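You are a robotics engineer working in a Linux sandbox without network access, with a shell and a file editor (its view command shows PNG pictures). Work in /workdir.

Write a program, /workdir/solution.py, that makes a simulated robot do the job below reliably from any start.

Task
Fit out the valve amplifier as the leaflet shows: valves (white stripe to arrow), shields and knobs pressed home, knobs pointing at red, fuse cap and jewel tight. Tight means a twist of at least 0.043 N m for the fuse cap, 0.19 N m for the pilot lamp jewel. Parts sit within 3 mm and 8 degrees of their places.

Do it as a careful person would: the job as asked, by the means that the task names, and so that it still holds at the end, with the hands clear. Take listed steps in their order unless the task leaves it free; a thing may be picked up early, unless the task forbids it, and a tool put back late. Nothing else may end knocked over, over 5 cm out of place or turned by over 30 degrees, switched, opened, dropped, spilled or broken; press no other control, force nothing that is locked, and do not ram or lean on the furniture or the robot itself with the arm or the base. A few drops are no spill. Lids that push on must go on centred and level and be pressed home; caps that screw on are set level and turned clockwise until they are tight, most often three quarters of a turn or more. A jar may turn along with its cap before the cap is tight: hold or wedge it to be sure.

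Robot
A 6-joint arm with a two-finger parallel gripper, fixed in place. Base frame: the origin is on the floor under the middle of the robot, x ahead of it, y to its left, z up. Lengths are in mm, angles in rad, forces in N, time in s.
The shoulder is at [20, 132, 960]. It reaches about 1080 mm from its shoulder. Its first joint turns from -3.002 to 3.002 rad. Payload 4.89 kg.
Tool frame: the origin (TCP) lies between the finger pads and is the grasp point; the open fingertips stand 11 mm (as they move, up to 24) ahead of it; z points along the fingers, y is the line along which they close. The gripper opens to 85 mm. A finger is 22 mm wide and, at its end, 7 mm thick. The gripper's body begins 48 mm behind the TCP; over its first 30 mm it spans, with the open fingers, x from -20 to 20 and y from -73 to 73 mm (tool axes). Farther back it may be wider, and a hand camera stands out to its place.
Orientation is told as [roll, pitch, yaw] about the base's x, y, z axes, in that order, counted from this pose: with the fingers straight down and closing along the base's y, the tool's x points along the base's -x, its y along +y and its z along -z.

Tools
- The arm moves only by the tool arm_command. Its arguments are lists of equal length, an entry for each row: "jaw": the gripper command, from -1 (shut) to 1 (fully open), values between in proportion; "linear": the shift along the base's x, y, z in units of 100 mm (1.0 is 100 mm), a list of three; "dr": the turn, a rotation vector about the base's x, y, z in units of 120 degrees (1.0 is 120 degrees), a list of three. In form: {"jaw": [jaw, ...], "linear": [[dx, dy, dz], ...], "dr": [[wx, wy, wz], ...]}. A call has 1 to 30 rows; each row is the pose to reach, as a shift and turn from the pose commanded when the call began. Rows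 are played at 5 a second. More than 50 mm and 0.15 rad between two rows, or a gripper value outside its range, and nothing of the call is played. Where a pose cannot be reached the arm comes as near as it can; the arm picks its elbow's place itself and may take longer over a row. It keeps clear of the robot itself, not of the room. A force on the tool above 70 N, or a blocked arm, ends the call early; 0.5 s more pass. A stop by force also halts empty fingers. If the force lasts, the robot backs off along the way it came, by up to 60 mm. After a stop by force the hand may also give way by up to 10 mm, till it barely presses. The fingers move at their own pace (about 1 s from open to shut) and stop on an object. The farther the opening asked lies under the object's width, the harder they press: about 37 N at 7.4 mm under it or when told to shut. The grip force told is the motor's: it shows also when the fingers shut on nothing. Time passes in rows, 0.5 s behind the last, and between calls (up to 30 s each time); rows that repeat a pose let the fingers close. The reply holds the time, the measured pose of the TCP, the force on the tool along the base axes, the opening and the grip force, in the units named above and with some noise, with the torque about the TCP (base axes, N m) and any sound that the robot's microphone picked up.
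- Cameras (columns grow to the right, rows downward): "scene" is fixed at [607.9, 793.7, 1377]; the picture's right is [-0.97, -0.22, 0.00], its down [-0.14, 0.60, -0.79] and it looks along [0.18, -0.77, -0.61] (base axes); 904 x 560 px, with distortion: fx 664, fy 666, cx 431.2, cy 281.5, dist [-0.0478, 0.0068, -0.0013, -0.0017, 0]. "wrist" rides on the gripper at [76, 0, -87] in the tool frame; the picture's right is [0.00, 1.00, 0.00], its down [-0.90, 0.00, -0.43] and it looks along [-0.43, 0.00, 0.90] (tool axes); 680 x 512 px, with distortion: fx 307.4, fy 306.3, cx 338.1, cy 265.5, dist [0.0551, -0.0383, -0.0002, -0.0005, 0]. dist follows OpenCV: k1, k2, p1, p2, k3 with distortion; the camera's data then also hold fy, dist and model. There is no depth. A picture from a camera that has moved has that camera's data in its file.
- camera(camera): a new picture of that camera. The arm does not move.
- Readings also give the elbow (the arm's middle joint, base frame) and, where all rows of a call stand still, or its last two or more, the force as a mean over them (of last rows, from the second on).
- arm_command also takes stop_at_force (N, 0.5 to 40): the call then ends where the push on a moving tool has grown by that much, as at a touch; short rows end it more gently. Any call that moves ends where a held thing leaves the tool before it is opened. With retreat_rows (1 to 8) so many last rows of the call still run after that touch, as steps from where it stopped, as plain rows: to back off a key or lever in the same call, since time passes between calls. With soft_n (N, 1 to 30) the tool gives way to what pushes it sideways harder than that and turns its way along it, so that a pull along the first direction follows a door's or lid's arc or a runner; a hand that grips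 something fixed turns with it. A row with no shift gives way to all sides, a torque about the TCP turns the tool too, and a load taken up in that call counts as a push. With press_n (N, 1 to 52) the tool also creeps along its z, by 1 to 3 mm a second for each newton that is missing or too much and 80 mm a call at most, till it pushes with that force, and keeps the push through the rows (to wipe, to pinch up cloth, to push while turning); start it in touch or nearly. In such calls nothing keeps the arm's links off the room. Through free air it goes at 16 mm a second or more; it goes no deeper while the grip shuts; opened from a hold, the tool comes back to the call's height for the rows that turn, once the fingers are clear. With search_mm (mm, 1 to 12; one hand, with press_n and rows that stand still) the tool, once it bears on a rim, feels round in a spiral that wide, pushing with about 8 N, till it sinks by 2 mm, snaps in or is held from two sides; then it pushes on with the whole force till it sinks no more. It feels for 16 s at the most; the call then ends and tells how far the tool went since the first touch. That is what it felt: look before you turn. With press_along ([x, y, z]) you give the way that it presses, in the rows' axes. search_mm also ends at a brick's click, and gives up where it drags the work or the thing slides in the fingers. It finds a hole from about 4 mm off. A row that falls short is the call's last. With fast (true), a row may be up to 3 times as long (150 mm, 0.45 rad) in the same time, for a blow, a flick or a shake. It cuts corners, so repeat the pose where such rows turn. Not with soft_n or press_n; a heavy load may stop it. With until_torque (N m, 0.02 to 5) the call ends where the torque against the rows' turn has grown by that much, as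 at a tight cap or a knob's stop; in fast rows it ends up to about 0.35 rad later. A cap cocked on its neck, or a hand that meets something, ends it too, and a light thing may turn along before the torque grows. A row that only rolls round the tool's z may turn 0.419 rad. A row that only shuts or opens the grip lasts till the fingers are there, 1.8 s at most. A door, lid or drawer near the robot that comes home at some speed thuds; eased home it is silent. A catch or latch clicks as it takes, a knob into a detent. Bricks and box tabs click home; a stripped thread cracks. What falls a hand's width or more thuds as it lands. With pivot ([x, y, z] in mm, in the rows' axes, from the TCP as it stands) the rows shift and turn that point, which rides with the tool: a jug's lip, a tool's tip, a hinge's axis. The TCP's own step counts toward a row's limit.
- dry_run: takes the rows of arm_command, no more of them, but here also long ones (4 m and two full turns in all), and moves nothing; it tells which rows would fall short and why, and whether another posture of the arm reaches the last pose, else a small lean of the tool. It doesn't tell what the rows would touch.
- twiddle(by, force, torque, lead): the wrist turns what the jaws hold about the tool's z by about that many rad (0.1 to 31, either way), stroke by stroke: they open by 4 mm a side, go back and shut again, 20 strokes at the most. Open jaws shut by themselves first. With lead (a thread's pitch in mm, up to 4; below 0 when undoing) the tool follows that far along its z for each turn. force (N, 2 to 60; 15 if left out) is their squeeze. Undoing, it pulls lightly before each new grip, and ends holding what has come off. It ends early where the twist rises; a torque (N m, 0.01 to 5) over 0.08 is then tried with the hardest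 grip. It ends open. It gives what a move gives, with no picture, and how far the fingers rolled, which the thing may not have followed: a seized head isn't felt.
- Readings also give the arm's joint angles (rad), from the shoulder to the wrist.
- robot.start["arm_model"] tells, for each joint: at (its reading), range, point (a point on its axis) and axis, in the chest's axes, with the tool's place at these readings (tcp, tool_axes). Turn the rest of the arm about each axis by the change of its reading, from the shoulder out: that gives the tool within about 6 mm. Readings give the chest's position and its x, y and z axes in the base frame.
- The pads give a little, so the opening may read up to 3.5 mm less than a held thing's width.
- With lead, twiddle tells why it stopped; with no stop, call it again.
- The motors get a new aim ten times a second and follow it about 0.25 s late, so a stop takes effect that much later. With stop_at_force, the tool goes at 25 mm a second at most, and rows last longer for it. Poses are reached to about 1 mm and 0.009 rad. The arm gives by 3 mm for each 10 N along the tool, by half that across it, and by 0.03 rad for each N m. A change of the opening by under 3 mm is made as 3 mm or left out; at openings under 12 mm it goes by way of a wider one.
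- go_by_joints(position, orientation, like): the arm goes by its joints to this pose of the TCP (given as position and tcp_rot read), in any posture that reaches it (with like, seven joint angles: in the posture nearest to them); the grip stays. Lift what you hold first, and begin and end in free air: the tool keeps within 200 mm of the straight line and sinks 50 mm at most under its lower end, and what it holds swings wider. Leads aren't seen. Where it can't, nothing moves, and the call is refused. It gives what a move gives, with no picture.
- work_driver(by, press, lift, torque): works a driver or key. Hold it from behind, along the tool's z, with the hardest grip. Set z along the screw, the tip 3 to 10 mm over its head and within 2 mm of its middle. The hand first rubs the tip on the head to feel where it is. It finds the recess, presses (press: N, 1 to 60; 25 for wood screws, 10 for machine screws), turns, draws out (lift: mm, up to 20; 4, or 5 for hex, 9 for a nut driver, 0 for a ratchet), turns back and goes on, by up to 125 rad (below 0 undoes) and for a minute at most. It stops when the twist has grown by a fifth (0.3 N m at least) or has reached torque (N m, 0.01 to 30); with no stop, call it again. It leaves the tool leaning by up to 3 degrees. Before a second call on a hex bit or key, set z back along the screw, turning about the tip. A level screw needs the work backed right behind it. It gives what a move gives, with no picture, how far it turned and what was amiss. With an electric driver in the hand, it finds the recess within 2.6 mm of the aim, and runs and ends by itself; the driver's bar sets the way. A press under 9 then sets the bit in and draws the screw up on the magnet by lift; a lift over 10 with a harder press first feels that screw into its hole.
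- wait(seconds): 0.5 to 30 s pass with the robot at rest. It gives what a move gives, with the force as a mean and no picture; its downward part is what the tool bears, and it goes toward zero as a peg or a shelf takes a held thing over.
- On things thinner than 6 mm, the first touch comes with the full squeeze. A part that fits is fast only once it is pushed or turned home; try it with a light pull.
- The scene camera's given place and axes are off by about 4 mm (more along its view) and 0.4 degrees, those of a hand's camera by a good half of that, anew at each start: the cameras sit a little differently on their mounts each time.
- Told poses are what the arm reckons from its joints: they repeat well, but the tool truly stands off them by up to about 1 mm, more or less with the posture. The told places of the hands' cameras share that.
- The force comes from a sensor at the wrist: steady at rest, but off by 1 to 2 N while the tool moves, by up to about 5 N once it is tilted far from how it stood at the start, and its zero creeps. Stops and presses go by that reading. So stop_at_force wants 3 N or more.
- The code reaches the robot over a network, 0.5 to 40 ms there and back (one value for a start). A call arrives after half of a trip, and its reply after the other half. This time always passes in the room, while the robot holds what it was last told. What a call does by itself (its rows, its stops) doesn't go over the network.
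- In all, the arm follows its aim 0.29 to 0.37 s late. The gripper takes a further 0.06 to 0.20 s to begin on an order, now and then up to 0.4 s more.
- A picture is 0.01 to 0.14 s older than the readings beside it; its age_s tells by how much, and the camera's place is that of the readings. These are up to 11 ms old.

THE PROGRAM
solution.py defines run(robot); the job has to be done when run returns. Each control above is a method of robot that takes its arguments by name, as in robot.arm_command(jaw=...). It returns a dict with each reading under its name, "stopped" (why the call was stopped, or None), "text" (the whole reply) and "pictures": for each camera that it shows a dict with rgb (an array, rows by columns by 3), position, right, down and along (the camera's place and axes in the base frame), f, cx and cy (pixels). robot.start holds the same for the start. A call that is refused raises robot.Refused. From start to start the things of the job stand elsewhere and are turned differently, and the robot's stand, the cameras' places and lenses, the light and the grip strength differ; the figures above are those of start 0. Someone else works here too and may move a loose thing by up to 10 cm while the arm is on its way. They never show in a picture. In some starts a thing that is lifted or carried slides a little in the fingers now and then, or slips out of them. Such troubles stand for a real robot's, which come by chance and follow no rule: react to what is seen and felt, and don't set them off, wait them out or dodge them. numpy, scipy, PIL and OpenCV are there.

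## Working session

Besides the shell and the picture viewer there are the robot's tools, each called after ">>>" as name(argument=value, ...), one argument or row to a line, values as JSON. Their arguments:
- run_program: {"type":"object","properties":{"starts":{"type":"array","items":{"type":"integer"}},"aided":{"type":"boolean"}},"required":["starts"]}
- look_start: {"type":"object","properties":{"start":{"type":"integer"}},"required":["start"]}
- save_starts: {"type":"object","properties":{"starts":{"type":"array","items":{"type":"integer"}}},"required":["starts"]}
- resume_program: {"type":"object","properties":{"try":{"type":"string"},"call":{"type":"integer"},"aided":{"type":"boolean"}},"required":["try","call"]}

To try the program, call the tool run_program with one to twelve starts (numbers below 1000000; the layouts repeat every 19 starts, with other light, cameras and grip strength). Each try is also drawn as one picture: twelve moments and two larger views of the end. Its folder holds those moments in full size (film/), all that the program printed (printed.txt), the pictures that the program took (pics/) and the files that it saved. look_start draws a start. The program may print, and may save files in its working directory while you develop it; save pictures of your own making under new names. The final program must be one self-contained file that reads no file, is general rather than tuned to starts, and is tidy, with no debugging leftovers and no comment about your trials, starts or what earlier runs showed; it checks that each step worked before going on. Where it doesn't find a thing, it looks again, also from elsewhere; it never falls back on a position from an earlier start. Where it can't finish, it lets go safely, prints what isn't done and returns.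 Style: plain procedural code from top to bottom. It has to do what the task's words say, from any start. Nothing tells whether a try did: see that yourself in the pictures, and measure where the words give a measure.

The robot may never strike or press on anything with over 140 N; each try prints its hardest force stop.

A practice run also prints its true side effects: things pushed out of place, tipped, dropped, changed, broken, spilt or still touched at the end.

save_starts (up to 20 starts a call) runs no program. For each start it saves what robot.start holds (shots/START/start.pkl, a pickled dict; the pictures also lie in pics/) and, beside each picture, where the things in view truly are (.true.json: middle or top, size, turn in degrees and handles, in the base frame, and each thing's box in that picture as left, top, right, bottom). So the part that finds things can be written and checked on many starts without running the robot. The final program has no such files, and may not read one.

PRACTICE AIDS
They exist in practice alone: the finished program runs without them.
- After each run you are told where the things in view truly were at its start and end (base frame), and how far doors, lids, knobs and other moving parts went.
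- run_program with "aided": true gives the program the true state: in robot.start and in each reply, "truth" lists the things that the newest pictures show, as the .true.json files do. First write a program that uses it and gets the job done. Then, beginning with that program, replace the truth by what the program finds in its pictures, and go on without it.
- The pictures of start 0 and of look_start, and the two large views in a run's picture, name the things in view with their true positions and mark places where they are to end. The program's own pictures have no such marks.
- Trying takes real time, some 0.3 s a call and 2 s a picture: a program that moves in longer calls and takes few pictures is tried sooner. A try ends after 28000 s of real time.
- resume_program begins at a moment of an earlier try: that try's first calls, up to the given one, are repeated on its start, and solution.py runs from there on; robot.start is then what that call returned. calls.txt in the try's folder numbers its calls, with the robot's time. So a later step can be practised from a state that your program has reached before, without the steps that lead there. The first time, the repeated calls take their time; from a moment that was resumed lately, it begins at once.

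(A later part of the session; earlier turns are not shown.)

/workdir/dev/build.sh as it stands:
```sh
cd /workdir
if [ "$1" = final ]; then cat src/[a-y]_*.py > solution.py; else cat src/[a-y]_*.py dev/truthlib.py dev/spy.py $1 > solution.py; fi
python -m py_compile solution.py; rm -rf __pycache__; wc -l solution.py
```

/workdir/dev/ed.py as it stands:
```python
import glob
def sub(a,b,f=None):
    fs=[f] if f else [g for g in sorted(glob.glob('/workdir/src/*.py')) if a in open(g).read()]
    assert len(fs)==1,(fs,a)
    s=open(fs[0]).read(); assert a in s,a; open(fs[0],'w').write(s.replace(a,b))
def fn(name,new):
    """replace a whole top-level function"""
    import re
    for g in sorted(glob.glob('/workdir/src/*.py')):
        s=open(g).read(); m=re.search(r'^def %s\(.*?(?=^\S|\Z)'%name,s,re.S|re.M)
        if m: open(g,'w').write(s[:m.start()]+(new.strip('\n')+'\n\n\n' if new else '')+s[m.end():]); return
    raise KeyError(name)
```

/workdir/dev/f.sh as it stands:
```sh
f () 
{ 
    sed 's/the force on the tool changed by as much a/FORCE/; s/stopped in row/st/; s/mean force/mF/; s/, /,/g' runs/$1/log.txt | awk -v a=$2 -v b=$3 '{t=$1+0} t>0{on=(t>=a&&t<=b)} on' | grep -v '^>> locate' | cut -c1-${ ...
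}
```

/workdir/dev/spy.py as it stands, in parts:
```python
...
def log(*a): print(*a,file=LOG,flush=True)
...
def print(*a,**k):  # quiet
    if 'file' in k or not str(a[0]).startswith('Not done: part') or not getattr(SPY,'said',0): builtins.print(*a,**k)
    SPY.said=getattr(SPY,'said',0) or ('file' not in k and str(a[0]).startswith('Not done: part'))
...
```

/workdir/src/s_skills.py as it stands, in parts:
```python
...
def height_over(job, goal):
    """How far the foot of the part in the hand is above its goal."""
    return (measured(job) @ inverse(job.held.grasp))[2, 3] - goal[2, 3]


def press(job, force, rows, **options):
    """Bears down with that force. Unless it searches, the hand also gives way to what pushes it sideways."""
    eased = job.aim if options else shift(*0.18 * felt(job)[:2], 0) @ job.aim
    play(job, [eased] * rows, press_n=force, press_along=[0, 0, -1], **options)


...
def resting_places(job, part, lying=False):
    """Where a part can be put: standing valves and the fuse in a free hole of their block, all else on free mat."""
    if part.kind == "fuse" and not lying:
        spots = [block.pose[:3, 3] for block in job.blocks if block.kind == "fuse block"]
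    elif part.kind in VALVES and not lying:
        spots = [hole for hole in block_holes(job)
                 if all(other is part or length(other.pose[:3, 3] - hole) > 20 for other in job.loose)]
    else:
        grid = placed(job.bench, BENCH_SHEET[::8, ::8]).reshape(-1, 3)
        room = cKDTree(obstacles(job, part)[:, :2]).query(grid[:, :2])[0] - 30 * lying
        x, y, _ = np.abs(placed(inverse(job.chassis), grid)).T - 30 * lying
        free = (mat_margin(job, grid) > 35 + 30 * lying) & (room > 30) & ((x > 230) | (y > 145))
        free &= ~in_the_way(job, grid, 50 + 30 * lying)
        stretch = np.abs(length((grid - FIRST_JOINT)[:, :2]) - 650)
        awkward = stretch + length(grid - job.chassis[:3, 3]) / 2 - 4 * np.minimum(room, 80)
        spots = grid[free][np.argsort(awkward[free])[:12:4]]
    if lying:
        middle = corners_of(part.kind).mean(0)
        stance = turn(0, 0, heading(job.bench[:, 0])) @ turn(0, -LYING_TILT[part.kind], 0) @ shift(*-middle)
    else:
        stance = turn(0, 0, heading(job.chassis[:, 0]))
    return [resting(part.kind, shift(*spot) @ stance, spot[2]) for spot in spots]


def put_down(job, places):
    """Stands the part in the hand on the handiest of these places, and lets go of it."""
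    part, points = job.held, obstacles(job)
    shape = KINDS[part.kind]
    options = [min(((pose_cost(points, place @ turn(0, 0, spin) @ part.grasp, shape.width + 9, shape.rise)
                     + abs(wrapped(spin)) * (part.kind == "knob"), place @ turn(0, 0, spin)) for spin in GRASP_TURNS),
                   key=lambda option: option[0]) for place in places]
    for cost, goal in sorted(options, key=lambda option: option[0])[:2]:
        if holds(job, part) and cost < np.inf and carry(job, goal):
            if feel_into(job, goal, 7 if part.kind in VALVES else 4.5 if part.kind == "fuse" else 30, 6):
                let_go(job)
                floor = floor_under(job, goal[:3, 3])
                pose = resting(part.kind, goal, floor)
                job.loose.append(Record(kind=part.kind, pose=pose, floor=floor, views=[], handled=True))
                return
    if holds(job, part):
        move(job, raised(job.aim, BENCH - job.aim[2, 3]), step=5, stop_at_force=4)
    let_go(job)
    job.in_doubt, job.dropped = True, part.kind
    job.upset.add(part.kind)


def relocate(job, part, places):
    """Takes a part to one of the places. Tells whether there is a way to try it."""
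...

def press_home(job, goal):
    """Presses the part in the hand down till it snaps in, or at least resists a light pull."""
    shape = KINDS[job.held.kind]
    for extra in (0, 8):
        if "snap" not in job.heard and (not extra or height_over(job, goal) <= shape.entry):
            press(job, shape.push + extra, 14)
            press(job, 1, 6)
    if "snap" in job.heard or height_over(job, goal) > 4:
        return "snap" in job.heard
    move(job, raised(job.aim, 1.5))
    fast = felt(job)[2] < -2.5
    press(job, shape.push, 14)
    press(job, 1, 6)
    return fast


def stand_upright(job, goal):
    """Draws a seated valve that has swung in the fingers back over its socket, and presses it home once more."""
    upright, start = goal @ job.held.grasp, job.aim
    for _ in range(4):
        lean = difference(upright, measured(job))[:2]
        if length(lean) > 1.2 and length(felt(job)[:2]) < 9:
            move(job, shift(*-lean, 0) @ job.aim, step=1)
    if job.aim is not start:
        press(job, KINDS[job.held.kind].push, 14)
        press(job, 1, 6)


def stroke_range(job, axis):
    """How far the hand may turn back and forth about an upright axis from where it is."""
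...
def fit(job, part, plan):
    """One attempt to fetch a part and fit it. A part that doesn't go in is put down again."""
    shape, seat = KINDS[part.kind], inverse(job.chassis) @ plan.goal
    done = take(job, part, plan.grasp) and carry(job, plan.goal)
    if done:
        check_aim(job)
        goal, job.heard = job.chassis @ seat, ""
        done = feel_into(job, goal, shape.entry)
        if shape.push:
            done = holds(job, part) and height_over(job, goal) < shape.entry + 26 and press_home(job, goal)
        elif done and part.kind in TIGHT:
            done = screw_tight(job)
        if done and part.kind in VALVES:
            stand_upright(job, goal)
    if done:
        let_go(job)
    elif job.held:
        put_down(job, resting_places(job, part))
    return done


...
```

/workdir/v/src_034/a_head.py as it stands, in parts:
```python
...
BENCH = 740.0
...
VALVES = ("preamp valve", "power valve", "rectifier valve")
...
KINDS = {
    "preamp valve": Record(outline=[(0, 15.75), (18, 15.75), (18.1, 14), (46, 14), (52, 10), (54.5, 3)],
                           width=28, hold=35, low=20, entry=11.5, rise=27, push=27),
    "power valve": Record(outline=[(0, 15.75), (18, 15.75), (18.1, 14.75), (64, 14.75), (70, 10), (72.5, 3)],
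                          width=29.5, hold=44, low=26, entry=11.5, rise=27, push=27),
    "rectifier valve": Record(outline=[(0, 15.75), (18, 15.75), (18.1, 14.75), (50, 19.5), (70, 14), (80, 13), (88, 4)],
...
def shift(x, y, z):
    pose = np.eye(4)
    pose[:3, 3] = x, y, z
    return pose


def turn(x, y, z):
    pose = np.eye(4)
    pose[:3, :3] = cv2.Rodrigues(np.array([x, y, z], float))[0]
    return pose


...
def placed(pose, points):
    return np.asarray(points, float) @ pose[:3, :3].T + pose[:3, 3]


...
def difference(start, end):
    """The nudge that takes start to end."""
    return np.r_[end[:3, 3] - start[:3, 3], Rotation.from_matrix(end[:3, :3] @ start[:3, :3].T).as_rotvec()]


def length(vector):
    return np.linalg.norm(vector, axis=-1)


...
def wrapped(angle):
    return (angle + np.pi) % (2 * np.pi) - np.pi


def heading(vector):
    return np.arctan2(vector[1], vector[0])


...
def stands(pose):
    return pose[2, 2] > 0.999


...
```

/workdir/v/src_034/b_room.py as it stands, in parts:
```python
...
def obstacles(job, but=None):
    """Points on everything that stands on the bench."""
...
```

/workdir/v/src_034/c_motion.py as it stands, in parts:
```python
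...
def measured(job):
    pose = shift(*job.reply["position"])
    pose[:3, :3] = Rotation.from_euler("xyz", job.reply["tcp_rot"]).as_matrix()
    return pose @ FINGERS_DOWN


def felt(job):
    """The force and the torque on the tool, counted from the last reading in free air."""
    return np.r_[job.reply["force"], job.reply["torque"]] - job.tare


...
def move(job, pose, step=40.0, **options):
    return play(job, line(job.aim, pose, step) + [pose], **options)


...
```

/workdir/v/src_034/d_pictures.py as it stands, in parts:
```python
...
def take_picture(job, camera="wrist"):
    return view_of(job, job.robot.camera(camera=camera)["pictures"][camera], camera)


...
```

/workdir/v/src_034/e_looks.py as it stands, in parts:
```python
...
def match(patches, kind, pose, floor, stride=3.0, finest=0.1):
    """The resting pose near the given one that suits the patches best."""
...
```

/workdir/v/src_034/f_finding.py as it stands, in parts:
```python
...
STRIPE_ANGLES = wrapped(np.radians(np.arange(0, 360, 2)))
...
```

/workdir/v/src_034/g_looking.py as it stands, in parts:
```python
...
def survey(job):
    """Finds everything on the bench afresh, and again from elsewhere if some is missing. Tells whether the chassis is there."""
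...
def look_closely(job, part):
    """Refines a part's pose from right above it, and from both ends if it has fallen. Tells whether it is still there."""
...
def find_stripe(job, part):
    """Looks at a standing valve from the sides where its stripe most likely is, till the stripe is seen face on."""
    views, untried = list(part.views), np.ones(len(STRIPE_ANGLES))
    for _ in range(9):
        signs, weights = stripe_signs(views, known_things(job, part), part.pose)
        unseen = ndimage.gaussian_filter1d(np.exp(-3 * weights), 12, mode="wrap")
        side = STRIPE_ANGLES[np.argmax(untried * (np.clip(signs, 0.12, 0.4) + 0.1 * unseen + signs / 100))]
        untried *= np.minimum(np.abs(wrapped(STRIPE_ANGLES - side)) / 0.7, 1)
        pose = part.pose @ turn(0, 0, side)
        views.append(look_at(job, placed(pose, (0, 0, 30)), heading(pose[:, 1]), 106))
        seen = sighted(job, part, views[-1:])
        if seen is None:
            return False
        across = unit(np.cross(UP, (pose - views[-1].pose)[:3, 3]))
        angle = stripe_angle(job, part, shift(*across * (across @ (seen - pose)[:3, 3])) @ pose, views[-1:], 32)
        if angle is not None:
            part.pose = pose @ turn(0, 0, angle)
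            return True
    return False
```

```bash
cd /workdir && . dev/f.sh; f 036_start45 425 545 200; echo ...; f 036_start45 640 830 150
```

```text
425.3 set_fingers<take 1  [749.0,390.5,816.4] e [-0.3,-0.2,-0.1] 0.003 F [0.6,0.6,1.8] Tz 0.02 op 38.1 
426.8 move<take 4  [749.2,390.3,838.3] e [-0.1,-0.4,-0.2] 0.003 F [-0.2,0.4,-0.5] Tz 0.03 op 38.1 
435.4 travel<carry 36  [871.9,392.5,894.4] e [-0.1,-0.2,-0.1] 0.006 F [0.5,0.6,0.6] Tz 0.01 op 38.1 
PIC 54 wrist
INHAND [ 1.3 -0.4 -0.1 -0.3  3.8]
NOTE inhand rectifier valve [ 1.3 -0.4 -0.1 -0.3  3.8] 435.4
>> check_aim 0.1s [ 1.3 -0.4 -0.1 -1.2  3.8]
436.6 move<feel_into 2  [871.8,393.3,892.6] e [-0.4,0.1,0.1] 0.006 F [0.4,0.3,0.0] Tz 0.02 op 38.1 
438.9 feel_into<fit 12 {'stop_at_force': 5} [871.9,393.4,870.0] e [-0.3,0.2,15.5] 0.005 F [0.4,0.4,1.5] Tz 0.03 op 38.1 st 9: FORCEs was asked; the commanded pose now lies on the ro
441.1 press<feel_into 8 {'press_n': 7} [871.9,393.4,870.0] e [0.0,0.0,0.0] 0.0 F [-0.6,0.2,6.2] Tz 0.02 op 38.1 
442.8 press<feel_into 5 {'press_n': 7} [871.9,393.4,870.0] e [0.2,0.1,0.0] 0.0 F [-0.5,0.0,6.1] Tz 0.02 op 38.1 
459.6 press<feel_into 6 {'press_n': 10,'search_mm': 4} [872.4,393.3,869.2] e [0.5,-0.1,-0.8] 0.008 F [-0.6,-1.7,7.7] Tz 0.01 op 38.1 the tool went since the first touch: [0.4,-0.1,-0.7]
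461.5 press<feel_into 5 {'press_n': 7} [872.1,393.3,869.2] e [-0.1,0.4,0.0] 0.012 F [1.3,-0.1,5.6] Tz 0.0 op 38.1 
462.9 press<feel_into 4 {'press_n': 1} [871.4,394.2,869.8] e [-0.8,1.0,0.6] 0.006 F [0.0,0.2,-0.2] Tz 0.0 op 38.1 
466.4 press<press_home 14 {'press_n': 27} [871.2,393.8,869.3] e [-0.1,-0.3,-0.5] 0.012 F [-5.2,0.2,27.3] Tz -0.01 op 38.1 
468.2 press<press_home 6 {'press_n': 1} [870.7,393.8,869.4] e [0.5,0.1,0.1] 0.013 F [0.4,0.4,0.8] Tz 0.0 op 38.1 
472.3 travel<carry 16  [749.1,389.0,855.1] e [-0.2,-0.0,-0.4] 0.005 F [-0.1,0.1,0.5] Tz 0.03 op 38.1 
473.3 move<feel_into 2  [749.1,389.0,853.0] e [-0.2,-0.0,-0.5] 0.005 F [-0.2,0.1,0.5] Tz 0.02 op 38.1 
475.6 feel_into<put_down 12 {'stop_at_force': 5} [748.8,389.0,829.3] e [-0.5,-0.0,13.8] 0.005 F [-0.1,0.7,1.4] Tz 0.01 op 38.1 st 9: FORCEs was asked; the commanded pose now lies on the ro
477.8 press<feel_into 8 {'press_n': 7} [749.0,389.1,829.2] e [0.2,-0.0,-0.1] 0.002 F [-0.9,0.4,6.3] Tz 0.01 op 38.1 
479.5 press<feel_into 5 {'press_n': 7} [749.1,389.1,829.2] e [0.2,-0.1,0.0] 0.002 F [-0.5,0.5,6.5] Tz 0.0 op 38.1 
496.4 press<feel_into 6 {'press_n': 10,'search_mm': 6} [744.9,387.1,827.8] e [-4.2,-2.0,-1.4] 0.031 F [-3.7,1.0,8.3] Tz 0.03 op 38.1 the tool went since the first touch: [-4.0,-2.2,-1.3]
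498.0 press<feel_into 5 {'press_n': 7} [745.1,387.2,827.7] e [0.8,-0.1,-0.1] 0.004 F [-1.1,0.4,6.0] Tz 0.02 op 38.1 
499.5 press<feel_into 4 {'press_n': 1} [744.3,387.1,827.7] e [-0.6,-0.2,0.0] 0.001 F [0.8,0.6,0.8] Tz 0.04 op 38.1 
503.4 travel<carry 16  [755.2,268.8,855.2] e [0.7,-0.5,-0.3] 0.006 F [0.2,0.4,0.4] Tz 0.02 op 38.1 
504.4 move<feel_into 2  [755.0,268.8,854.1] e [0.5,-0.5,0.6] 0.006 F [0.1,0.3,0.5] Tz 0.01 op 38.1 
506.8 feel_into<put_down 12 {'stop_at_force': 5} [754.6,268.7,828.0] e [0.1,-0.6,12.5] 0.006 F [0.2,0.8,1.6] Tz 0.01 op 38.1 st 9: FORCEs was asked; the commanded pose now lies on the ro
509.1 press<feel_into 8 {'press_n': 7} [754.8,269.0,827.8] e [0.2,0.2,-0.2] 0.003 F [-1.0,0.3,6.9] Tz 0.0 op 38.1 
510.7 press<feel_into 5 {'press_n': 7} [755.0,269.0,827.8] e [0.4,0.0,0.0] 0.002 F [-0.8,0.4,7.0] Tz 0.0 op 38.1 
527.6 press<feel_into 6 {'press_n': 10,'search_mm': 6} [749.4,265.8,825.6] e [-5.6,-3.2,-2.2] 0.071 F [-1.2,2.0,8.4] Tz 0.05 op 38.1 the tool went since the first touch: [-5.8,-3.3,-2.1]
529.2 press<feel_into 5 {'press_n': 7} [749.7,265.5,825.6] e [0.6,-0.6,0.0] 0.003 F [-0.7,1.6,6.4] Tz 0.04 op 38.1 
530.7 press<feel_into 4 {'press_n': 1} [748.7,265.5,825.8] e [-0.8,-0.2,0.2] 0.002 F [0.6,1.0,1.5] Tz 0.01 op 38.1 
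531.7 move<put_down 19 {'stop_at_force': 4} [748.8,265.5,825.8] e [0.1,0.0,85.8] 0.0 F [1.0,1.1,1.9] Tz 0.0 op 38.1 st 3: FORCEs was asked; the commanded pose now lies on the ro
532.8 set_fingers<let_go 1  [748.7,265.4,825.8] e [-0.1,-0.1,0.0] 0.0 F [0.5,1.0,0.8] Tz 0.0 op 47.5 
534.4 let_go<put_down 5  [748.9,265.2,888.2] e [0.1,-0.4,-0.6] 0.0 F [-0.1,0.3,0.3] Tz 0.02 op 47.5 
NOTE FAIL rectif 534
>> fit 0.8s (None,'cost 3.4 tilt 5')
...
646.8 travel<carry 41  [736.9,387.7,858.9] e [0.0,-0.1,-0.2] 0.005 F [-0.9,1.4,-3.7] Tz -0.08 op 38.7 
647.8 move<feel_into 2  [736.9,387.7,857.0] e [0.0,-0.1,-0.1] 0.005 F [-0.9,2.0,-3.4] Tz -0.13 op 38.7 
650.9 feel_into<put_down 12 {'stop_at_force': 5} [737.1,388.0,820.0] e [0.2,0.2,0.9] 0.007 F [-0.6,1.7,-0.8] Tz -0.14 op 38.7 
651.9 set_fingers<let_go 1  [737.3,388.0,818.6] e [0.4,0.2,-0.5] 0.007 F [-1.0,2.1,-3.5] Tz -0.17 op 48.0 
653.6 let_go<put_down 5  [736.9,387.8,882.0] e [0.0,-0.0,-0.1] 0.007 F [-1.3,1.9,-3.9] Tz -0.14 op 48.0 
>> relocate 1.5s (True,2,True)
NOTE aside
>> set_aside 1.5s None
658.8 travel<look_at 16  [815.8,425.8,891.5] e [-0.2,0.0,0.1] 0.003 F [0.2,-0.1,1.0] Tz 0.02 op 74.8 
PIC 70 at
>> look_closely 0.1s (True,'rectifier valve [749.3 388.6 760. ] t0 err [-0.5  0.4 -0.2 58.5 -0. ]')
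662.8 travel<look_at 16  [756.3,358.9,899.9] e [-0.1,-0.3,-0.1] 0.007 F [0.7,0.9,0.8] Tz 0.02 op 74.8 
PIC 71 at
671.4 travel<look_at 36  [760.9,416.5,899.9] e [0.0,-0.1,-0.1] 0.007 F [0.4,0.4,0.8] Tz 0.01 op 74.8 
PIC 72 at
676.4 travel<look_at 21  [719.4,391.3,879.7] e [0.3,0.3,-0.3] 0.006 F [0.5,0.3,1.0] Tz 0.01 op 74.8 
PIC 73 at
684.1 travel<look_at 31  [779.6,386.3,899.6] e [0.1,0.0,-0.4] 0.009 F [0.1,0.4,0.8] Tz 0.03 op 74.8 
PIC 74 at
693.2 travel<look_at 38  [734.5,414.5,879.8] e [0.1,-0.5,-0.2] 0.005 F [0.6,0.2,1.4] Tz 0.03 op 74.8 
PIC 75 at
698.3 travel<look_at 21  [730.2,364.6,879.9] e [-0.2,-0.3,-0.1] 0.007 F [0.4,0.4,1.1] Tz 0.04 op 74.8 
PIC 76 at
706.2 travel<look_at 32  [772.2,408.9,899.5] e [0.3,0.1,-0.5] 0.006 F [0.2,-0.5,0.6] Tz 0.04 op 74.8 
PIC 77 at
717.4 travel<look_at 45  [773.9,370.4,899.6] e [0.3,-0.2,-0.4] 0.008 F [0.9,0.9,0.4] Tz 0.01 op 74.8 
PIC 78 at
724.9 travel<look_at 30  [723.8,404.8,879.6] e [0.1,-0.1,-0.4] 0.006 F [0.6,0.2,1.0] Tz 0.02 op 74.8 
PIC 79 at
NOTE nostripe 724.9
>> find_stripe 1.8s (None,'rectifier valve [749.3 388.6 760. ] t0 err [-0.5  0.4 -0.2 58.5 -0. ]')
730.0 travel<take 11  [749.0,388.4,881.7] e [0.3,-0.2,0.2] 0.005 F [-0.1,0.9,0.3] Tz 0.02 op 51.9 
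PIC 80 close
>> still_there 0.1s (True,)
731.1 move<take 2  [749.0,388.3,876.3] e [0.3,-0.3,-0.2] 0.005 F [0.1,0.4,0.9] Tz 0.0 op 51.9 
734.3 take<take 8 {'stop_at_force': 8} [748.9,388.6,816.3] e [0.2,-0.0,-0.2] 0.005 F [0.4,0.9,0.7] Tz 0.01 op 51.9 
735.8 set_fingers<take 1  [748.9,388.6,816.6] e [0.2,-0.0,0.1] 0.005 F [0.3,0.8,1.3] Tz 0.02 op 38.7 
737.2 move<take 4  [748.7,388.8,838.5] e [-0.0,0.2,-0.0] 0.005 F [0.5,0.6,-1.0] Tz 0.01 op 38.5 
740.6 travel<carry 13  [749.5,388.2,855.1] e [0.0,-0.4,-0.4] 0.005 F [0.8,0.6,0.3] Tz 0.01 op 38.5 
741.7 move<feel_into 2  [749.6,388.2,853.0] e [0.1,-0.4,-0.5] 0.005 F [0.5,0.0,0.3] Tz 0.03 op 38.5 
744.7 feel_into<put_down 12 {'stop_at_force': 5} [749.7,388.3,816.5] e [0.2,-0.3,1.0] 0.005 F [0.0,0.6,2.8] Tz 0.0 op 38.5 
745.8 set_fingers<let_go 1  [749.7,388.5,815.2] e [0.0,0.2,-1.3] 0.0 F [0.2,0.7,0.8] Tz -0.01 op 47.5 
747.5 let_go<put_down 5  [749.6,388.4,878.5] e [-0.1,-0.0,0.3] 0.002 F [0.2,0.8,-0.4] Tz 0.0 op 47.5 
>> relocate 2.0s (True,2,True)
NOTE aside
>> set_aside 2.0s None
751.9 travel<look_at 11  [815.8,425.7,891.6] e [-0.2,-0.1,0.2] 0.004 F [0.1,0.4,1.5] Tz 0.02 op 75.7 
PIC 81 at
>> look_closely 0.1s (True,'rectifier valve [750.6 388.3 760. ] t0 err [-0.8  0.8 -0.2 58.5 -0. ]')
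755.8 travel<look_at 16  [757.6,358.9,899.6] e [-0.1,0.1,-0.4] 0.006 F [0.8,1.0,0.4] Tz -0.01 op 75.7 
PIC 82 at
764.5 travel<look_at 36  [762.2,416.4,900.0] e [0.0,0.1,0.0] 0.005 F [0.5,0.1,0.7] Tz 0.01 op 75.7 
PIC 83 at
769.5 travel<look_at 21  [720.7,390.5,879.8] e [0.3,-0.1,-0.2] 0.003 F [0.4,0.4,1.4] Tz 0.01 op 75.7 
PIC 84 at
777.2 travel<look_at 31  [780.6,385.4,900.3] e [-0.2,-0.5,0.3] 0.003 F [0.3,0.4,0.3] Tz 0.02 op 75.7 
PIC 85 at
786.3 travel<look_at 38  [735.1,414.2,879.9] e [-0.6,-0.4,-0.1] 0.003 F [0.7,0.3,1.1] Tz 0.0 op 75.7 
PIC 86 at
790.9 travel<look_at 19  [726.7,369.1,880.1] e [-0.4,-0.0,0.1] 0.003 F [0.6,0.9,0.8] Tz 0.01 op 75.7 
PIC 87 at
798.5 travel<look_at 30  [773.2,407.7,900.2] e [0.0,-0.8,0.2] 0.008 F [-0.2,0.0,0.8] Tz 0.02 op 75.7 
PIC 88 at
809.6 travel<look_at 45  [775.0,370.1,900.1] e [0.0,-0.1,0.1] 0.0 F [0.6,0.8,0.6] Tz 0.01 op 75.7 
PIC 89 at
815.6 travel<look_at 22  [723.5,374.9,880.3] e [0.3,-0.3,0.3] 0.007 F [0.5,0.3,0.9] Tz -0.01 op 75.7 
PIC 90 at
NOTE nostripe 815.6
>> find_stripe 1.7s (None,'rectifier valve [750.6 388.3 760. ] t0 err [-0.8  0.8 -0.2 58.5 -0. ]')
820.2 travel<take 9  [749.6,388.0,881.8] e [-0.4,-0.2,0.3] 0.005 F [0.1,0.2,0.1] Tz 0.03 op 52.4 
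PIC 91 close
>> still_there 0.1s (True,)
821.3 move<take 2  [749.7,388.0,876.5] e [-0.3,-0.2,-0.0] 0.005 F [0.2,0.2,0.4] Tz 0.01 op 52.4 
824.6 take<take 8 {'stop_at_force': 8} [749.8,388.5,816.2] e [-0.2,0.3,-0.3] 0.003 F [0.4,0.4,0.6] Tz 0.02 op 52.4 
826.0 set_fingers<take 1  [749.8,388.6,816.5] e [-0.2,0.4,-0.0] 0.005 F [0.5,0.5,1.2] Tz 0.02 op 38.5 
827.5 move<take 4  [749.6,388.3,838.1] e [-0.4,0.1,-0.4] 0.004 F [0.3,0.3,-0.9] Tz 0.01 op 38.5 
```

```bash
cd /workdir && grep -n "STRIPE" -A3 src/f_finding.py | head -60; sed -n '/^def stripe_signs/,$p' src/f_finding.py
```

```text
235:STRIPE = np.radians(-91)
236:STRIPE_ANGLES = wrapped(np.radians(np.arange(0, 360, 2)))
237-
238-
239-def stripe_signs(views, things, pose):
--
241:    points = placed(pose @ turn(0, 0, STRIPE), [ring(15.9, height, 180) for height in np.linspace(2, 16, 12)])
242-    normals = unit(points[0] - points[0].mean(0))
243-    signs, weights = np.zeros(180), np.zeros(180)
244-    for view in views:
def stripe_signs(views, things, pose):
    """For every second degree round a valve's base, how clearly the stripe shows there, and how well it is seen."""
    points = placed(pose @ turn(0, 0, STRIPE), [ring(15.9, height, 180) for height in np.linspace(2, 16, 12)])
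    normals = unit(points[0] - points[0].mean(0))
    signs, weights = np.zeros(180), np.zeros(180)
    for view in views:
        light, in_sight = sampled(view, np.log(view.rgb[..., 1:].mean(-1) + 10), points)
        covered, _ = sampled(view, np.uint8(backdrop(view, things, placed(pose, (0, 0, 9)))[1]), points)
        ridge = np.minimum(light - np.roll(light, 6, 1), light - np.roll(light, -6, 1)).reshape(4, 3, 180).mean(1)
        sight = view.pose[:3, 3] - points[6]
        square_on = np.einsum("ij,ij->i", normals, unit(sight - np.outer(sight @ pose[:3, 2], pose[:3, 2])))
        size = np.einsum("ij,ij->i", normals, sight) / length(sight) ** 3 * view.lens[0, 0] ** 2
        weight = size * (square_on > 0.6) * (in_sight & (covered == 0)).all(0)
        signs, weights = signs + weight * (ridge.min(0) + ridge.mean(0)) / 2, weights + weight
    return signs / (weights + 0.1), weights
```

```bash
cd /workdir && cat > dev/t73.py <<'EOF'
import re,glob,numpy as np
import sys
for f in sorted(sum([glob.glob(f'runs/{p}*/log.txt') for p in sys.argv[1:]],[])):
    kind=None; rec=None
    for l in open(f):
        if l.startswith('====='): kind=l[6:].split('(')[0].strip()
        if l.startswith('>> check_aim'):
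            rec=dict(e=re.sub(r'\s+',' ',l[l.index('['):].strip()) if '[' in l else '',txt='')
        elif rec is not None:
            m=re.match(r'([\d.]+) (\S+) \d+ (\{.*?\})? ?\[(.*?)\] e \[(.*?)\]',l)
            if l.startswith('>> fit') or 'put_down' in l or 'travel<carry' in l:
                if 'goal' in rec and ('valve' in kind):
                    print(f.split('/')[1][9:],kind[:3],rec['e'].ljust(26),rec['txt'],'FAIL' if 'True' not in l else '')
                rec=None
            elif m:
                p=np.array(eval(m[4])); e=np.array(eval(m[5]))
                if m[2].startswith('feel_into<fit') and 'goal' not in rec: rec['goal']=p-e+(0,0,1)
                o=eval(m[3] or '{}')
                if 'goal' in rec and o and o.get('press_n')!=1 and 'stand' not in m[2]:
                    rec['txt']+=' %s%.1f%s'%('s' if 'search_mm' in o else 'P' if o.get('press_n',0)>20 else '',p[2]-rec['goal'][2],'!'*('snap' in l))
EOF
python3 dev/t73.py 033 036; grep -h "NOTE inhand" runs/02[0-9]*/log.txt runs/03[0-3]*/log.txt | awk '{$1="";$2="";$NF="";print}' | sort | awk '{printf "%s;", $0}' | sed 's/  */ /g' | cut -c1-5000
```

```text
103 pre [-0.9 -0.1 0.9 -1.4 0. ]    7.1 P0.6! 
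103 pre [-0.8 0.6 0.2 0.2 -0.1]     7.4 P0.8! 
103 pow [-0.9 0.2 -0.3 0.7 -0.2]    7.8 P1.0! 
103 pow [-0.3 0.4 0.9 -0.9 -0.3]    6.4 P0.1! 
103 rec [-1.2 0.1 0.2 0.4 -0.5]     10.3 P0.8! 
105 pre [ 0.4 -0.8 0.9 -0.9 -0.1]   12.4 11.6 11.5 s6.1 P0.8! 
105 pre [ 0.7 -1. -0.2 -1. 0.8]     13.0 12.9 12.9 s6.6 P1.5! 
105 pow [ 0.4 -0.7 -0.8 0.3 -0.2]   12.7 12.7 12.7 s6.8 P1.6! 
105 pow [ 0.4 -1.1 0.6 -0.6 -0.3]   11.7 11.7 11.6 s6.1 P0.7! 
105 rec [-1.7 -0.1 -0. -2.7 -0.3]   10.4 P0.4! 
106 pre [-0.8 -1.2 -0.4 0.6 -0.1]   12.3 12.2 12.1 s6.6 P1.4! 
106 pre [ 0.3 0.8 0.1 -0.2 -0.3]    12.0 12.0 12.0 s6.4 P1.1! 
106 pow [ 0.6 -0.5 -0.5 -0. -0.4]   7.0 P0.9! 
106 pow [ 0.9 -0.9 0.4 1.5 -0. ]    12.0 12.0 11.8 s6.3 P0.9! 
106 rec [ 0.5 0.5 0.7 -0.3 -0.3]    11.3 P11.2 FAIL
106 rec [ 0.9 -0.2 0.9 -2. -0.2]    11.3 P11.2 P-0.1! 
119 pre [ 0.2 -0. 0.1 0.2 -0.2]     12.2 12.2 12.2 s6.9 P1.2! 
119 pre [ 1.1 -0.5 -0.3 -0.8 -0.3]  12.7 12.6 12.2 s6.2 P1.0! 
119 pow [ 0.5 0.4 0.4 1.1 -0.2]     10.2 P1.3! 
119 pow [ 1.2 -0.1 -1.7 -0.6 0.5]   13.2 13.2 13.2 s8.1 P2.3! 
119 rec [ 0.5 0.3 -0.1 0.4 -0.1]    12.2 12.2 12.2 s6.0 P5.9 P5.5 FAIL
119 rec [-0.3 -0.9 0.3 -0.4 0.8]    11.7 11.7 11.6 s6.2 P0.6! 
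121 pre [ 0.8 1.6 0.3 -0.4 -0.2]    10.1 P0.9! 
121 pre [1.2 0.3 0.4 1.5 0. ]       11.9 11.8 11.8 s6.2 P0.8! 
121 pow [ 1.6 -0.4 -0.1 1.9 -0.4]   8.1 P1.4! 
121 pow [ 0.4 0.1 0.3 1.5 -0.3]     7.8 P1.2! 
121 rec [ 0. 0.2 0.1 1.9 -0.3]      9.9 P0.5! 
33 pre [ 0.9 1. -0.2 -0.1 -0.2]    12.0 12.0 12.0 s6.4 P0.9! 
33 pre [ 0.4 -0.1 0.6 -0.3 -0.2]   11.6 11.6 11.6 s6.2 P0.8! 
33 pow [ 0.5 0.6 0.7 0.5 -0.2]     7.2 P0.7! 
33 pow [ 0.8 0.4 -0.4 -1.7 -0.2]   12.6 12.5 12.4 s6.7 P1.5! 
33 rec [ 0.7 0.2 0.1 -1.7 -0.2]    9.6 P0.5! 
45 pre [ 0.7 1.5 0.8 0.5 -0.3]     11.8 11.7 11.7 s6.2 P1.0! 
45 pre [ 1.3 -0.2 -0.1 0. 0.8]     12.2 12.2 12.2 s6.6 P1.5! 
45 pow [ 1.2 -1.1 0.3 1.3 -0.1]    6.9 P0.5! 
45 pow [ 1.7 -0.2 -0.7 -0.5 -0.1]  12.6 12.5 12.4 s6.9 P1.7! 
45 rec [ 1.3 -0.3 -0.4 0.2 0.8]    7.9 P1.2! 
76 pre [ 1.1 0.4 0.5 0.5 -0.1]     11.4 P11.4 FAIL
76 pre [ 1. 0.3 0.3 0.3 -0.2]      10.1 P0.8! 
76 pre [ 0.4 0.5 -0.8 0.1 -0.2]    7.4 P1.5! 
76 pow [ 1.4 1. -0.3 0.9 -0.2]     12.2 12.1 12.1 s6.6 P1.1! 
76 pow [ 0.7 -0.3 0.7 -0.8 -0.3]   10.0 P0.6! 
76 rec [ 1.6 1.4 0.4 0.7 -0.2]     12.3 12.2 12.1 s6.1 P0.8! 
103 pow [-1.4 1.4 -0.1 -0.1 3.7]    14.3 14.3 14.3 s6.5 P1.1! 
103 rec [ 0.5 -2.4 0.9 1.3 -0.3]    12.8 9.0 P1.0! 
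105 pow [ 2.5 -1.2 -0.5 -0.7 -0.3]  13.6 13.6 13.2 s7.3 P1.3! 
105 rec [-2.8 -0.2 -0.5 -0. -0.2]   14.7 14.7 14.7 s6.8 P1.2! 
119 pow [ 3.8 -0.1 -1.9 -0.1 -0.3]  16.4 16.4 16.4 s8.1 P3.0! 
119 rec [ 0.8 -0.5 -1. 0. 3.7]      15.1 15.0 15.0 s7.7 P5.1 P4.8 FAIL
119 rec [ 0.9 -1.5 -0.9 -0.3 -0.2]  12.8 12.8 12.8 s7.2 P1.8! 
121 pow [ 2.7 -0.1 0.7 -0.2 4.8]    14.0 14.0 14.0 s5.7 P0.6! 
121 rec [ 2.7 0.1 -1.7 -0.5 5.9]    16.0 16.0 16.0 s8.1 P2.7! 
138 pow [ 2.1 0.3 -0.6 0. 4.9]      14.9 14.9 14.9 s6.6 P1.2! 
138 rec [ 1.2 -1. 0.4 -0.6 4.7]     14.4 14.4 14.4 s6.2 P0.5! 
33 pow [ 1.7 1.3 -0. 0.5 3.7]      15.0 15.0 15.0 s7.0 P1.2! 
33 rec [ 1.1 -0.1 -0.9 -0.4 4.7]   15.3 15.2 15.2 s7.1 P2.4! 
45 pow [-1.9 0.5 -0.1 0.5 -0.3]    12.9 12.9 9.9 P1.8! 
45 rec [ 1.3 -0.4 -0.1 -1.2 3.8]   14.5 14.5 14.5 s13.7 13.7 P13.8 FAIL
76 pow [ 2.7 -0.5 -3.6 0. 3.8]     18.6 18.5 18.5 s10.0 P5.2! 
76 rec [ 0.4 1.1 -0.1 -0. 3.7]     14.9 14.9 14.9 s6.9 P1.6! 
 fuse [ -0.5 0. 0.4 -0. 178.6] ; fuse [ -0.6 -0.3 -0.2 0. 178.8] ; fuse [-2.1 -1.2 0.3 0. 6.9] ; fuse cap [ -0.5 -0.5 -0. 0. 179.7] ; fuse cap [ -0.7 -0.9 -0.5 0. 180. ] ; fuse cap [ -0.8 -0.6 -0.3 0. 180. ] ; fuse cap [ -0.8 -0.7 0.4 0. 179.7] ; fuse cap [ -1. -0.8 0.2 0. 179.9] ; fuse cap [ -1. -1.2 0.7 0. 179.7] ; fuse cap [ -1.1 -0.5 -0.2 0. 179.9] ; fuse cap [ -1.3 -1.2 0.3 -0. 179.7] ; fuse cap [ 0.2 -0.7 -0.4 0. 180. ] ; fuse cap [ 0.2 0.5 0.6 -0. 87.7] ; fuse cap [ 0.3 0.2 2.4 0. 89.8] ; fuse cap [ 0.4 -0.3 0.9 -0. 87.8] ; fuse cap [ 0.5 0.5 0.8 -0. 87.7] ; fuse cap [ 0.7 0.2 1.7 -0. 88.8] ; fuse cap [ 0.7 0.7 0.5 -0. 87.9] ; fuse cap [ 1. 0.2 1.6 -0. 87.7] ; fuse cap [ 1.2 -0.2 1.7 -0. 87.8] ; fuse cap [ 1.4 0.6 1. -0. 87.9] ; power valve [ 0.1 -1.1 -2.9 0.4 1.3] ; power valve [ 0.4 -1.1 5.9 -4.4 1.8] ; power valve [ 0.8 0.4 -0.4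 -4.6 -0.2] ; power valve [ 1.3 1.8 -2.1 -0.5 -0. ] ; power valve [ 1.5 0.6 -0.8 8.4 -0.1] ; power valve [ 1.8 2.8 0.7 1.7 -0.1] ; power valve [ 1.8 2.8 0.8 0.7 -0.5] ; power valve [ 2.4 -2.1 0.7 2.8 1.7] ; power valve [ 2.4 -2.8 0.1 2.9 -0.2] ; power valve [ 2.4 2.1 0.4 0.5 -0.9] ; power valve [ 2.4 2.3 -0.3 -0.7 -0.4] ; power valve [ 2.6 1.5 -0.5 -0.6 -0.5] ; power valve [ 2.7 -2.2 1. 3. 0.3] ; power valve [ 2.7 -2.7 0.1 3. 0.8] ; power valve [ 2.8 2.3 1.1 0.3 -0.1] ; power valve [ 3.1 -0.9 -0. 1.3 -0.3] ; power valve [ 3.2 1.7 1. 0.5 -0.2] ; power valve [ 3.4 -1.9 -0. 1. -0.3] ; power valve [ 3.6 -2.1 -0.2 1.1 -0. ] ; power valve [ 3.8 -2.1 -0.6 1. -0.2] ; power valve [-0.2 -1.8 -2.7 -0.6 0.5] ; power valve [-0.4 1.2 0.2 5.3 -0.2] ; power valve [-1.5 -2.6 0.8 -4.5 -0.3] ; power valve [-1.9 3.9 -1.2 -1.1 0.7] ; power valve [-1.9 4.1 -1.4 -1.7 0.1] ; power valve [-2.3 4. -1.7 -1.7 0.1] ; power valve [-2.4 2.5 -1.2 -1.3 -0.2] ; power valve [3.2 2.7 0.9 0.3 0.6] ; power valve [3.4 2.4 0.7 0.3 0.1] ; preamp valve [ 0.3 -1.3 0.3 -4.5 -0.4] ; preamp valve [ 0.6 -1.3 0.6 4.1 0.7] ; preamp valve [ 0.7 -1. -0.6 4.1 -0.3] ; preamp valve [ 0.8 0.8 0.1 5.2 -0.2] ; preamp valve [ 0.9 0. 0.3 -4.1 -0.1] ; preamp valve [ 1.4 2.6 -0.6 5.5 1.6] ; preamp valve [ 1.7 1.6 -3.7 2.6 -1.1] ; preamp valve [ 1.9 1.5 -3.7 2.7 1.8] ; preamp valve [ 2. 1.7 -3.3 2.6 -1.3] ; preamp valve [ 2.5 2.4 0.3 0.4 -0.2] ; preamp valve [ 2.7 2.3 0.2 0.3 -0.3] ; preamp valve [ 2.7 2.3 1.1 -0.6 -1.8] ; preamp valve [ 2.9 2.1 0.4 -0.6 -0.4] ; preamp valve [-0.7 1.3 -0.4 4. 0.8] ; preamp valve [-2. 2.5 0.4 1.4 -0.1] ; preamp valve [1.1 2.4 0.3 6.6 2.6] ; preamp valve [1.7 2.7 0. 6.5 1.4] ; rectifier valve [ 1. 1.6 -1.9 -0.5 4.8] ; rectifier valve [ 1.1 0.9 0.4 -0.3 4.8] ; rectifier valve [ 1.7 -1.7 0.4 4.9 2.3] ;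 rectifier valve [ 2.1 -2.3 -0.8 3.4 -0.2] ; rectifier valve [ 2.7 1.9 -0. 0.1 1.9] ; rectifier valve [ 2.9 1. 0.1 2.8 -0.2] ; rectifier valve [ 2.9 1.6 -0.4 1. -0.1] ; rectifier valve [ 3.2 0.9 0.4 1. -0. ] ; rectifier valve [-0.1 -0.1 1.9 -0. 6.5] ; rectifier valve [-0.2 -0.6 1.1 -0.1 4.8] ; rectifier valve [-1.2 -0.2 -1.5 0.4 3.7] ; rectifier valve [1.7 1.3 0.8 1.6 4.8] ; rectifier valve [3.1 0.6 0.3 2. 0. ] ; shield [ -0. 1.9 0.3 0. 179.8] ; shield [ -0.1 2.8 -0.7 0. 179.7] ; shield [ -0.2 1.9 0.4 0. 179.8] ; shield [ -0.3 1.9 0.4 0. 180. ] ; shield [ -9.7 -8.5 -19.9 0. 29.4] ; shield [ 0.2 0.5 3.6 -0. -0.3] ; shield [ 0.3 2.3 -0.5 0. 179.7] ; shield [ 0.3 3.1 -0.3 -0. -0.2] ; shield [ 0.5 2.6 0.5 0. 179.8] ; shield [ 0.7 1.8 -1. 0. 179.7] ; shield [ 0.9 -0.5 -0.2 0. 179.7] ; shield [ 0.9 -0.8 -0.1 0. 179.9] ; shield [ 1.1 -0.7 0.4 0. 179.7] ; shield [ 1.1 0.5 -0.2 0. 179.9] ; shield [ 1.3 0.1 -0.3 0. 179.9] ; shield [ 1.3 2.8 -0.4 -0. -0.4] ; shield [ 1.4 -0.1 0.4 0. 179.6] ; shield [ 1.4 -0.6 -0.7 0. 178.6] ; shield [ 1.6 -0.2 -0.6 0. 179.8] ; shield [ 1.6 0.1 -0.3 0. 179.7] ; shield [ 1.9 -0. -0.1 0. 179.8] ; shield [-0.4 -1.1 3.5 -0. -0.2] ;
```

```bash
cd /workdir && cat > dev/e24.py <<'EOF'
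from ed import *
sub('''        if done and part.kind in VALVES:
            stand_upright(job, goal)
''','')
fn('stand_upright','')
sub('''def press_home(job, goal):''','''def stand_upright(job, goal):
    """Draws a valve that leans in its socket back over it, and presses it down once more."""
    upright, start = goal @ job.held.grasp, job.aim
    for _ in range(4):
        lean = difference(upright, measured(job))[:2]
        if length(lean) > 1.2 and length(felt(job)[:2]) < 9:
            move(job, shift(*-lean, 0) @ job.aim, step=1)
    if job.aim is not start:
        press(job, KINDS[job.held.kind].push, 14)
        press(job, 1, 6)


def press_home(job, goal):''')
sub('''            press(job, shape.push + extra, 14)
            press(job, 1, 6)
''','''            press(job, shape.push + extra, 14)
            press(job, 1, 6)
            if job.held.kind in VALVES and height_over(job, goal) <= shape.entry:
                stand_upright(job, goal)
''')
sub('entry=11.5','entry=10.5')
sub('''        stance = turn(0, 0, heading(job.chassis[:, 0]))
''','''        stance = turn(0, 0, heading(-job.bench[:, 1] if part.kind in VALVES else job.chassis[:, 0]))
''')
sub('''    """Stands the part in the hand on the handiest of these places, and lets go of it."""
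    part, points = job.held, obstacles(job)
    shape = KINDS[part.kind]
''','''    """Stands the part in the hand on the handiest of these places, its stripe or pointer the handy way, and lets go of it."""
    part, points = job.held, obstacles(job)
    shape, keyed = KINDS[part.kind], part.kind == "knob" or part.kind in VALVES and stands(part.pose)
''')
sub('''abs(wrapped(spin)) * (part.kind == "knob"), place''','''abs(wrapped(spin)) * keyed, place''')
sub('''    """Looks at a standing valve from the sides where its stripe most likely is, till the stripe is seen face on."""
''','''    """Looks at a standing valve from the sides where its stripe most likely is, till the stripe is seen face on.

    Tells whether it was seen. If not, the stripe is taken to be on the side that stayed most hidden.
    """
''')
sub('''            part.pose = pose @ turn(0, 0, angle)
            return True
    return False''','''            part.pose = pose @ turn(0, 0, angle)
            return True
    part.pose = part.pose @ turn(0, 0, STRIPE_ANGLES[np.argmax(unseen)])
    return False''')
EOF
cd dev && python3 e24.py && cd .. && cat > dev/spin.py <<'EOF'

_carry_out, _within = carry_out, bring_within_reach
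def bring_within_reach(job):
    rng=np.random.default_rng(int(abs(job.robot.start['pictures']['scene']['f'])*100))
    for part in [p for p in job.loose if p.kind in VALVES and stands(p.pose) and p.floor>BENCH]:
        if look_closely(job,part):
            place=part.pose@turn(0,0,np.pi+rng.uniform(-1.2,1.2))
            relocate(job,part,[place])
    survey(job)
    _within(job)
def carry_out(job, kind, place):
    if kind not in VALVES: return True
    r=_carry_out(job, kind, place)
    take_picture(job); goal=placed(job.chassis,place)
    T=[t for t in SPY.truth if t['name']==kind]
    t=T and min(T,key=lambda t:length(goal-t['centre']))
    print(kind[:3],r and t and f"t{t.get('tilt',0)}",end=' ')
    return r
def push_chassis_back(job, home): return True
SPY.said=1
EOF
sh dev/build.sh dev/spin.py
```

```text
1893 solution.py
```

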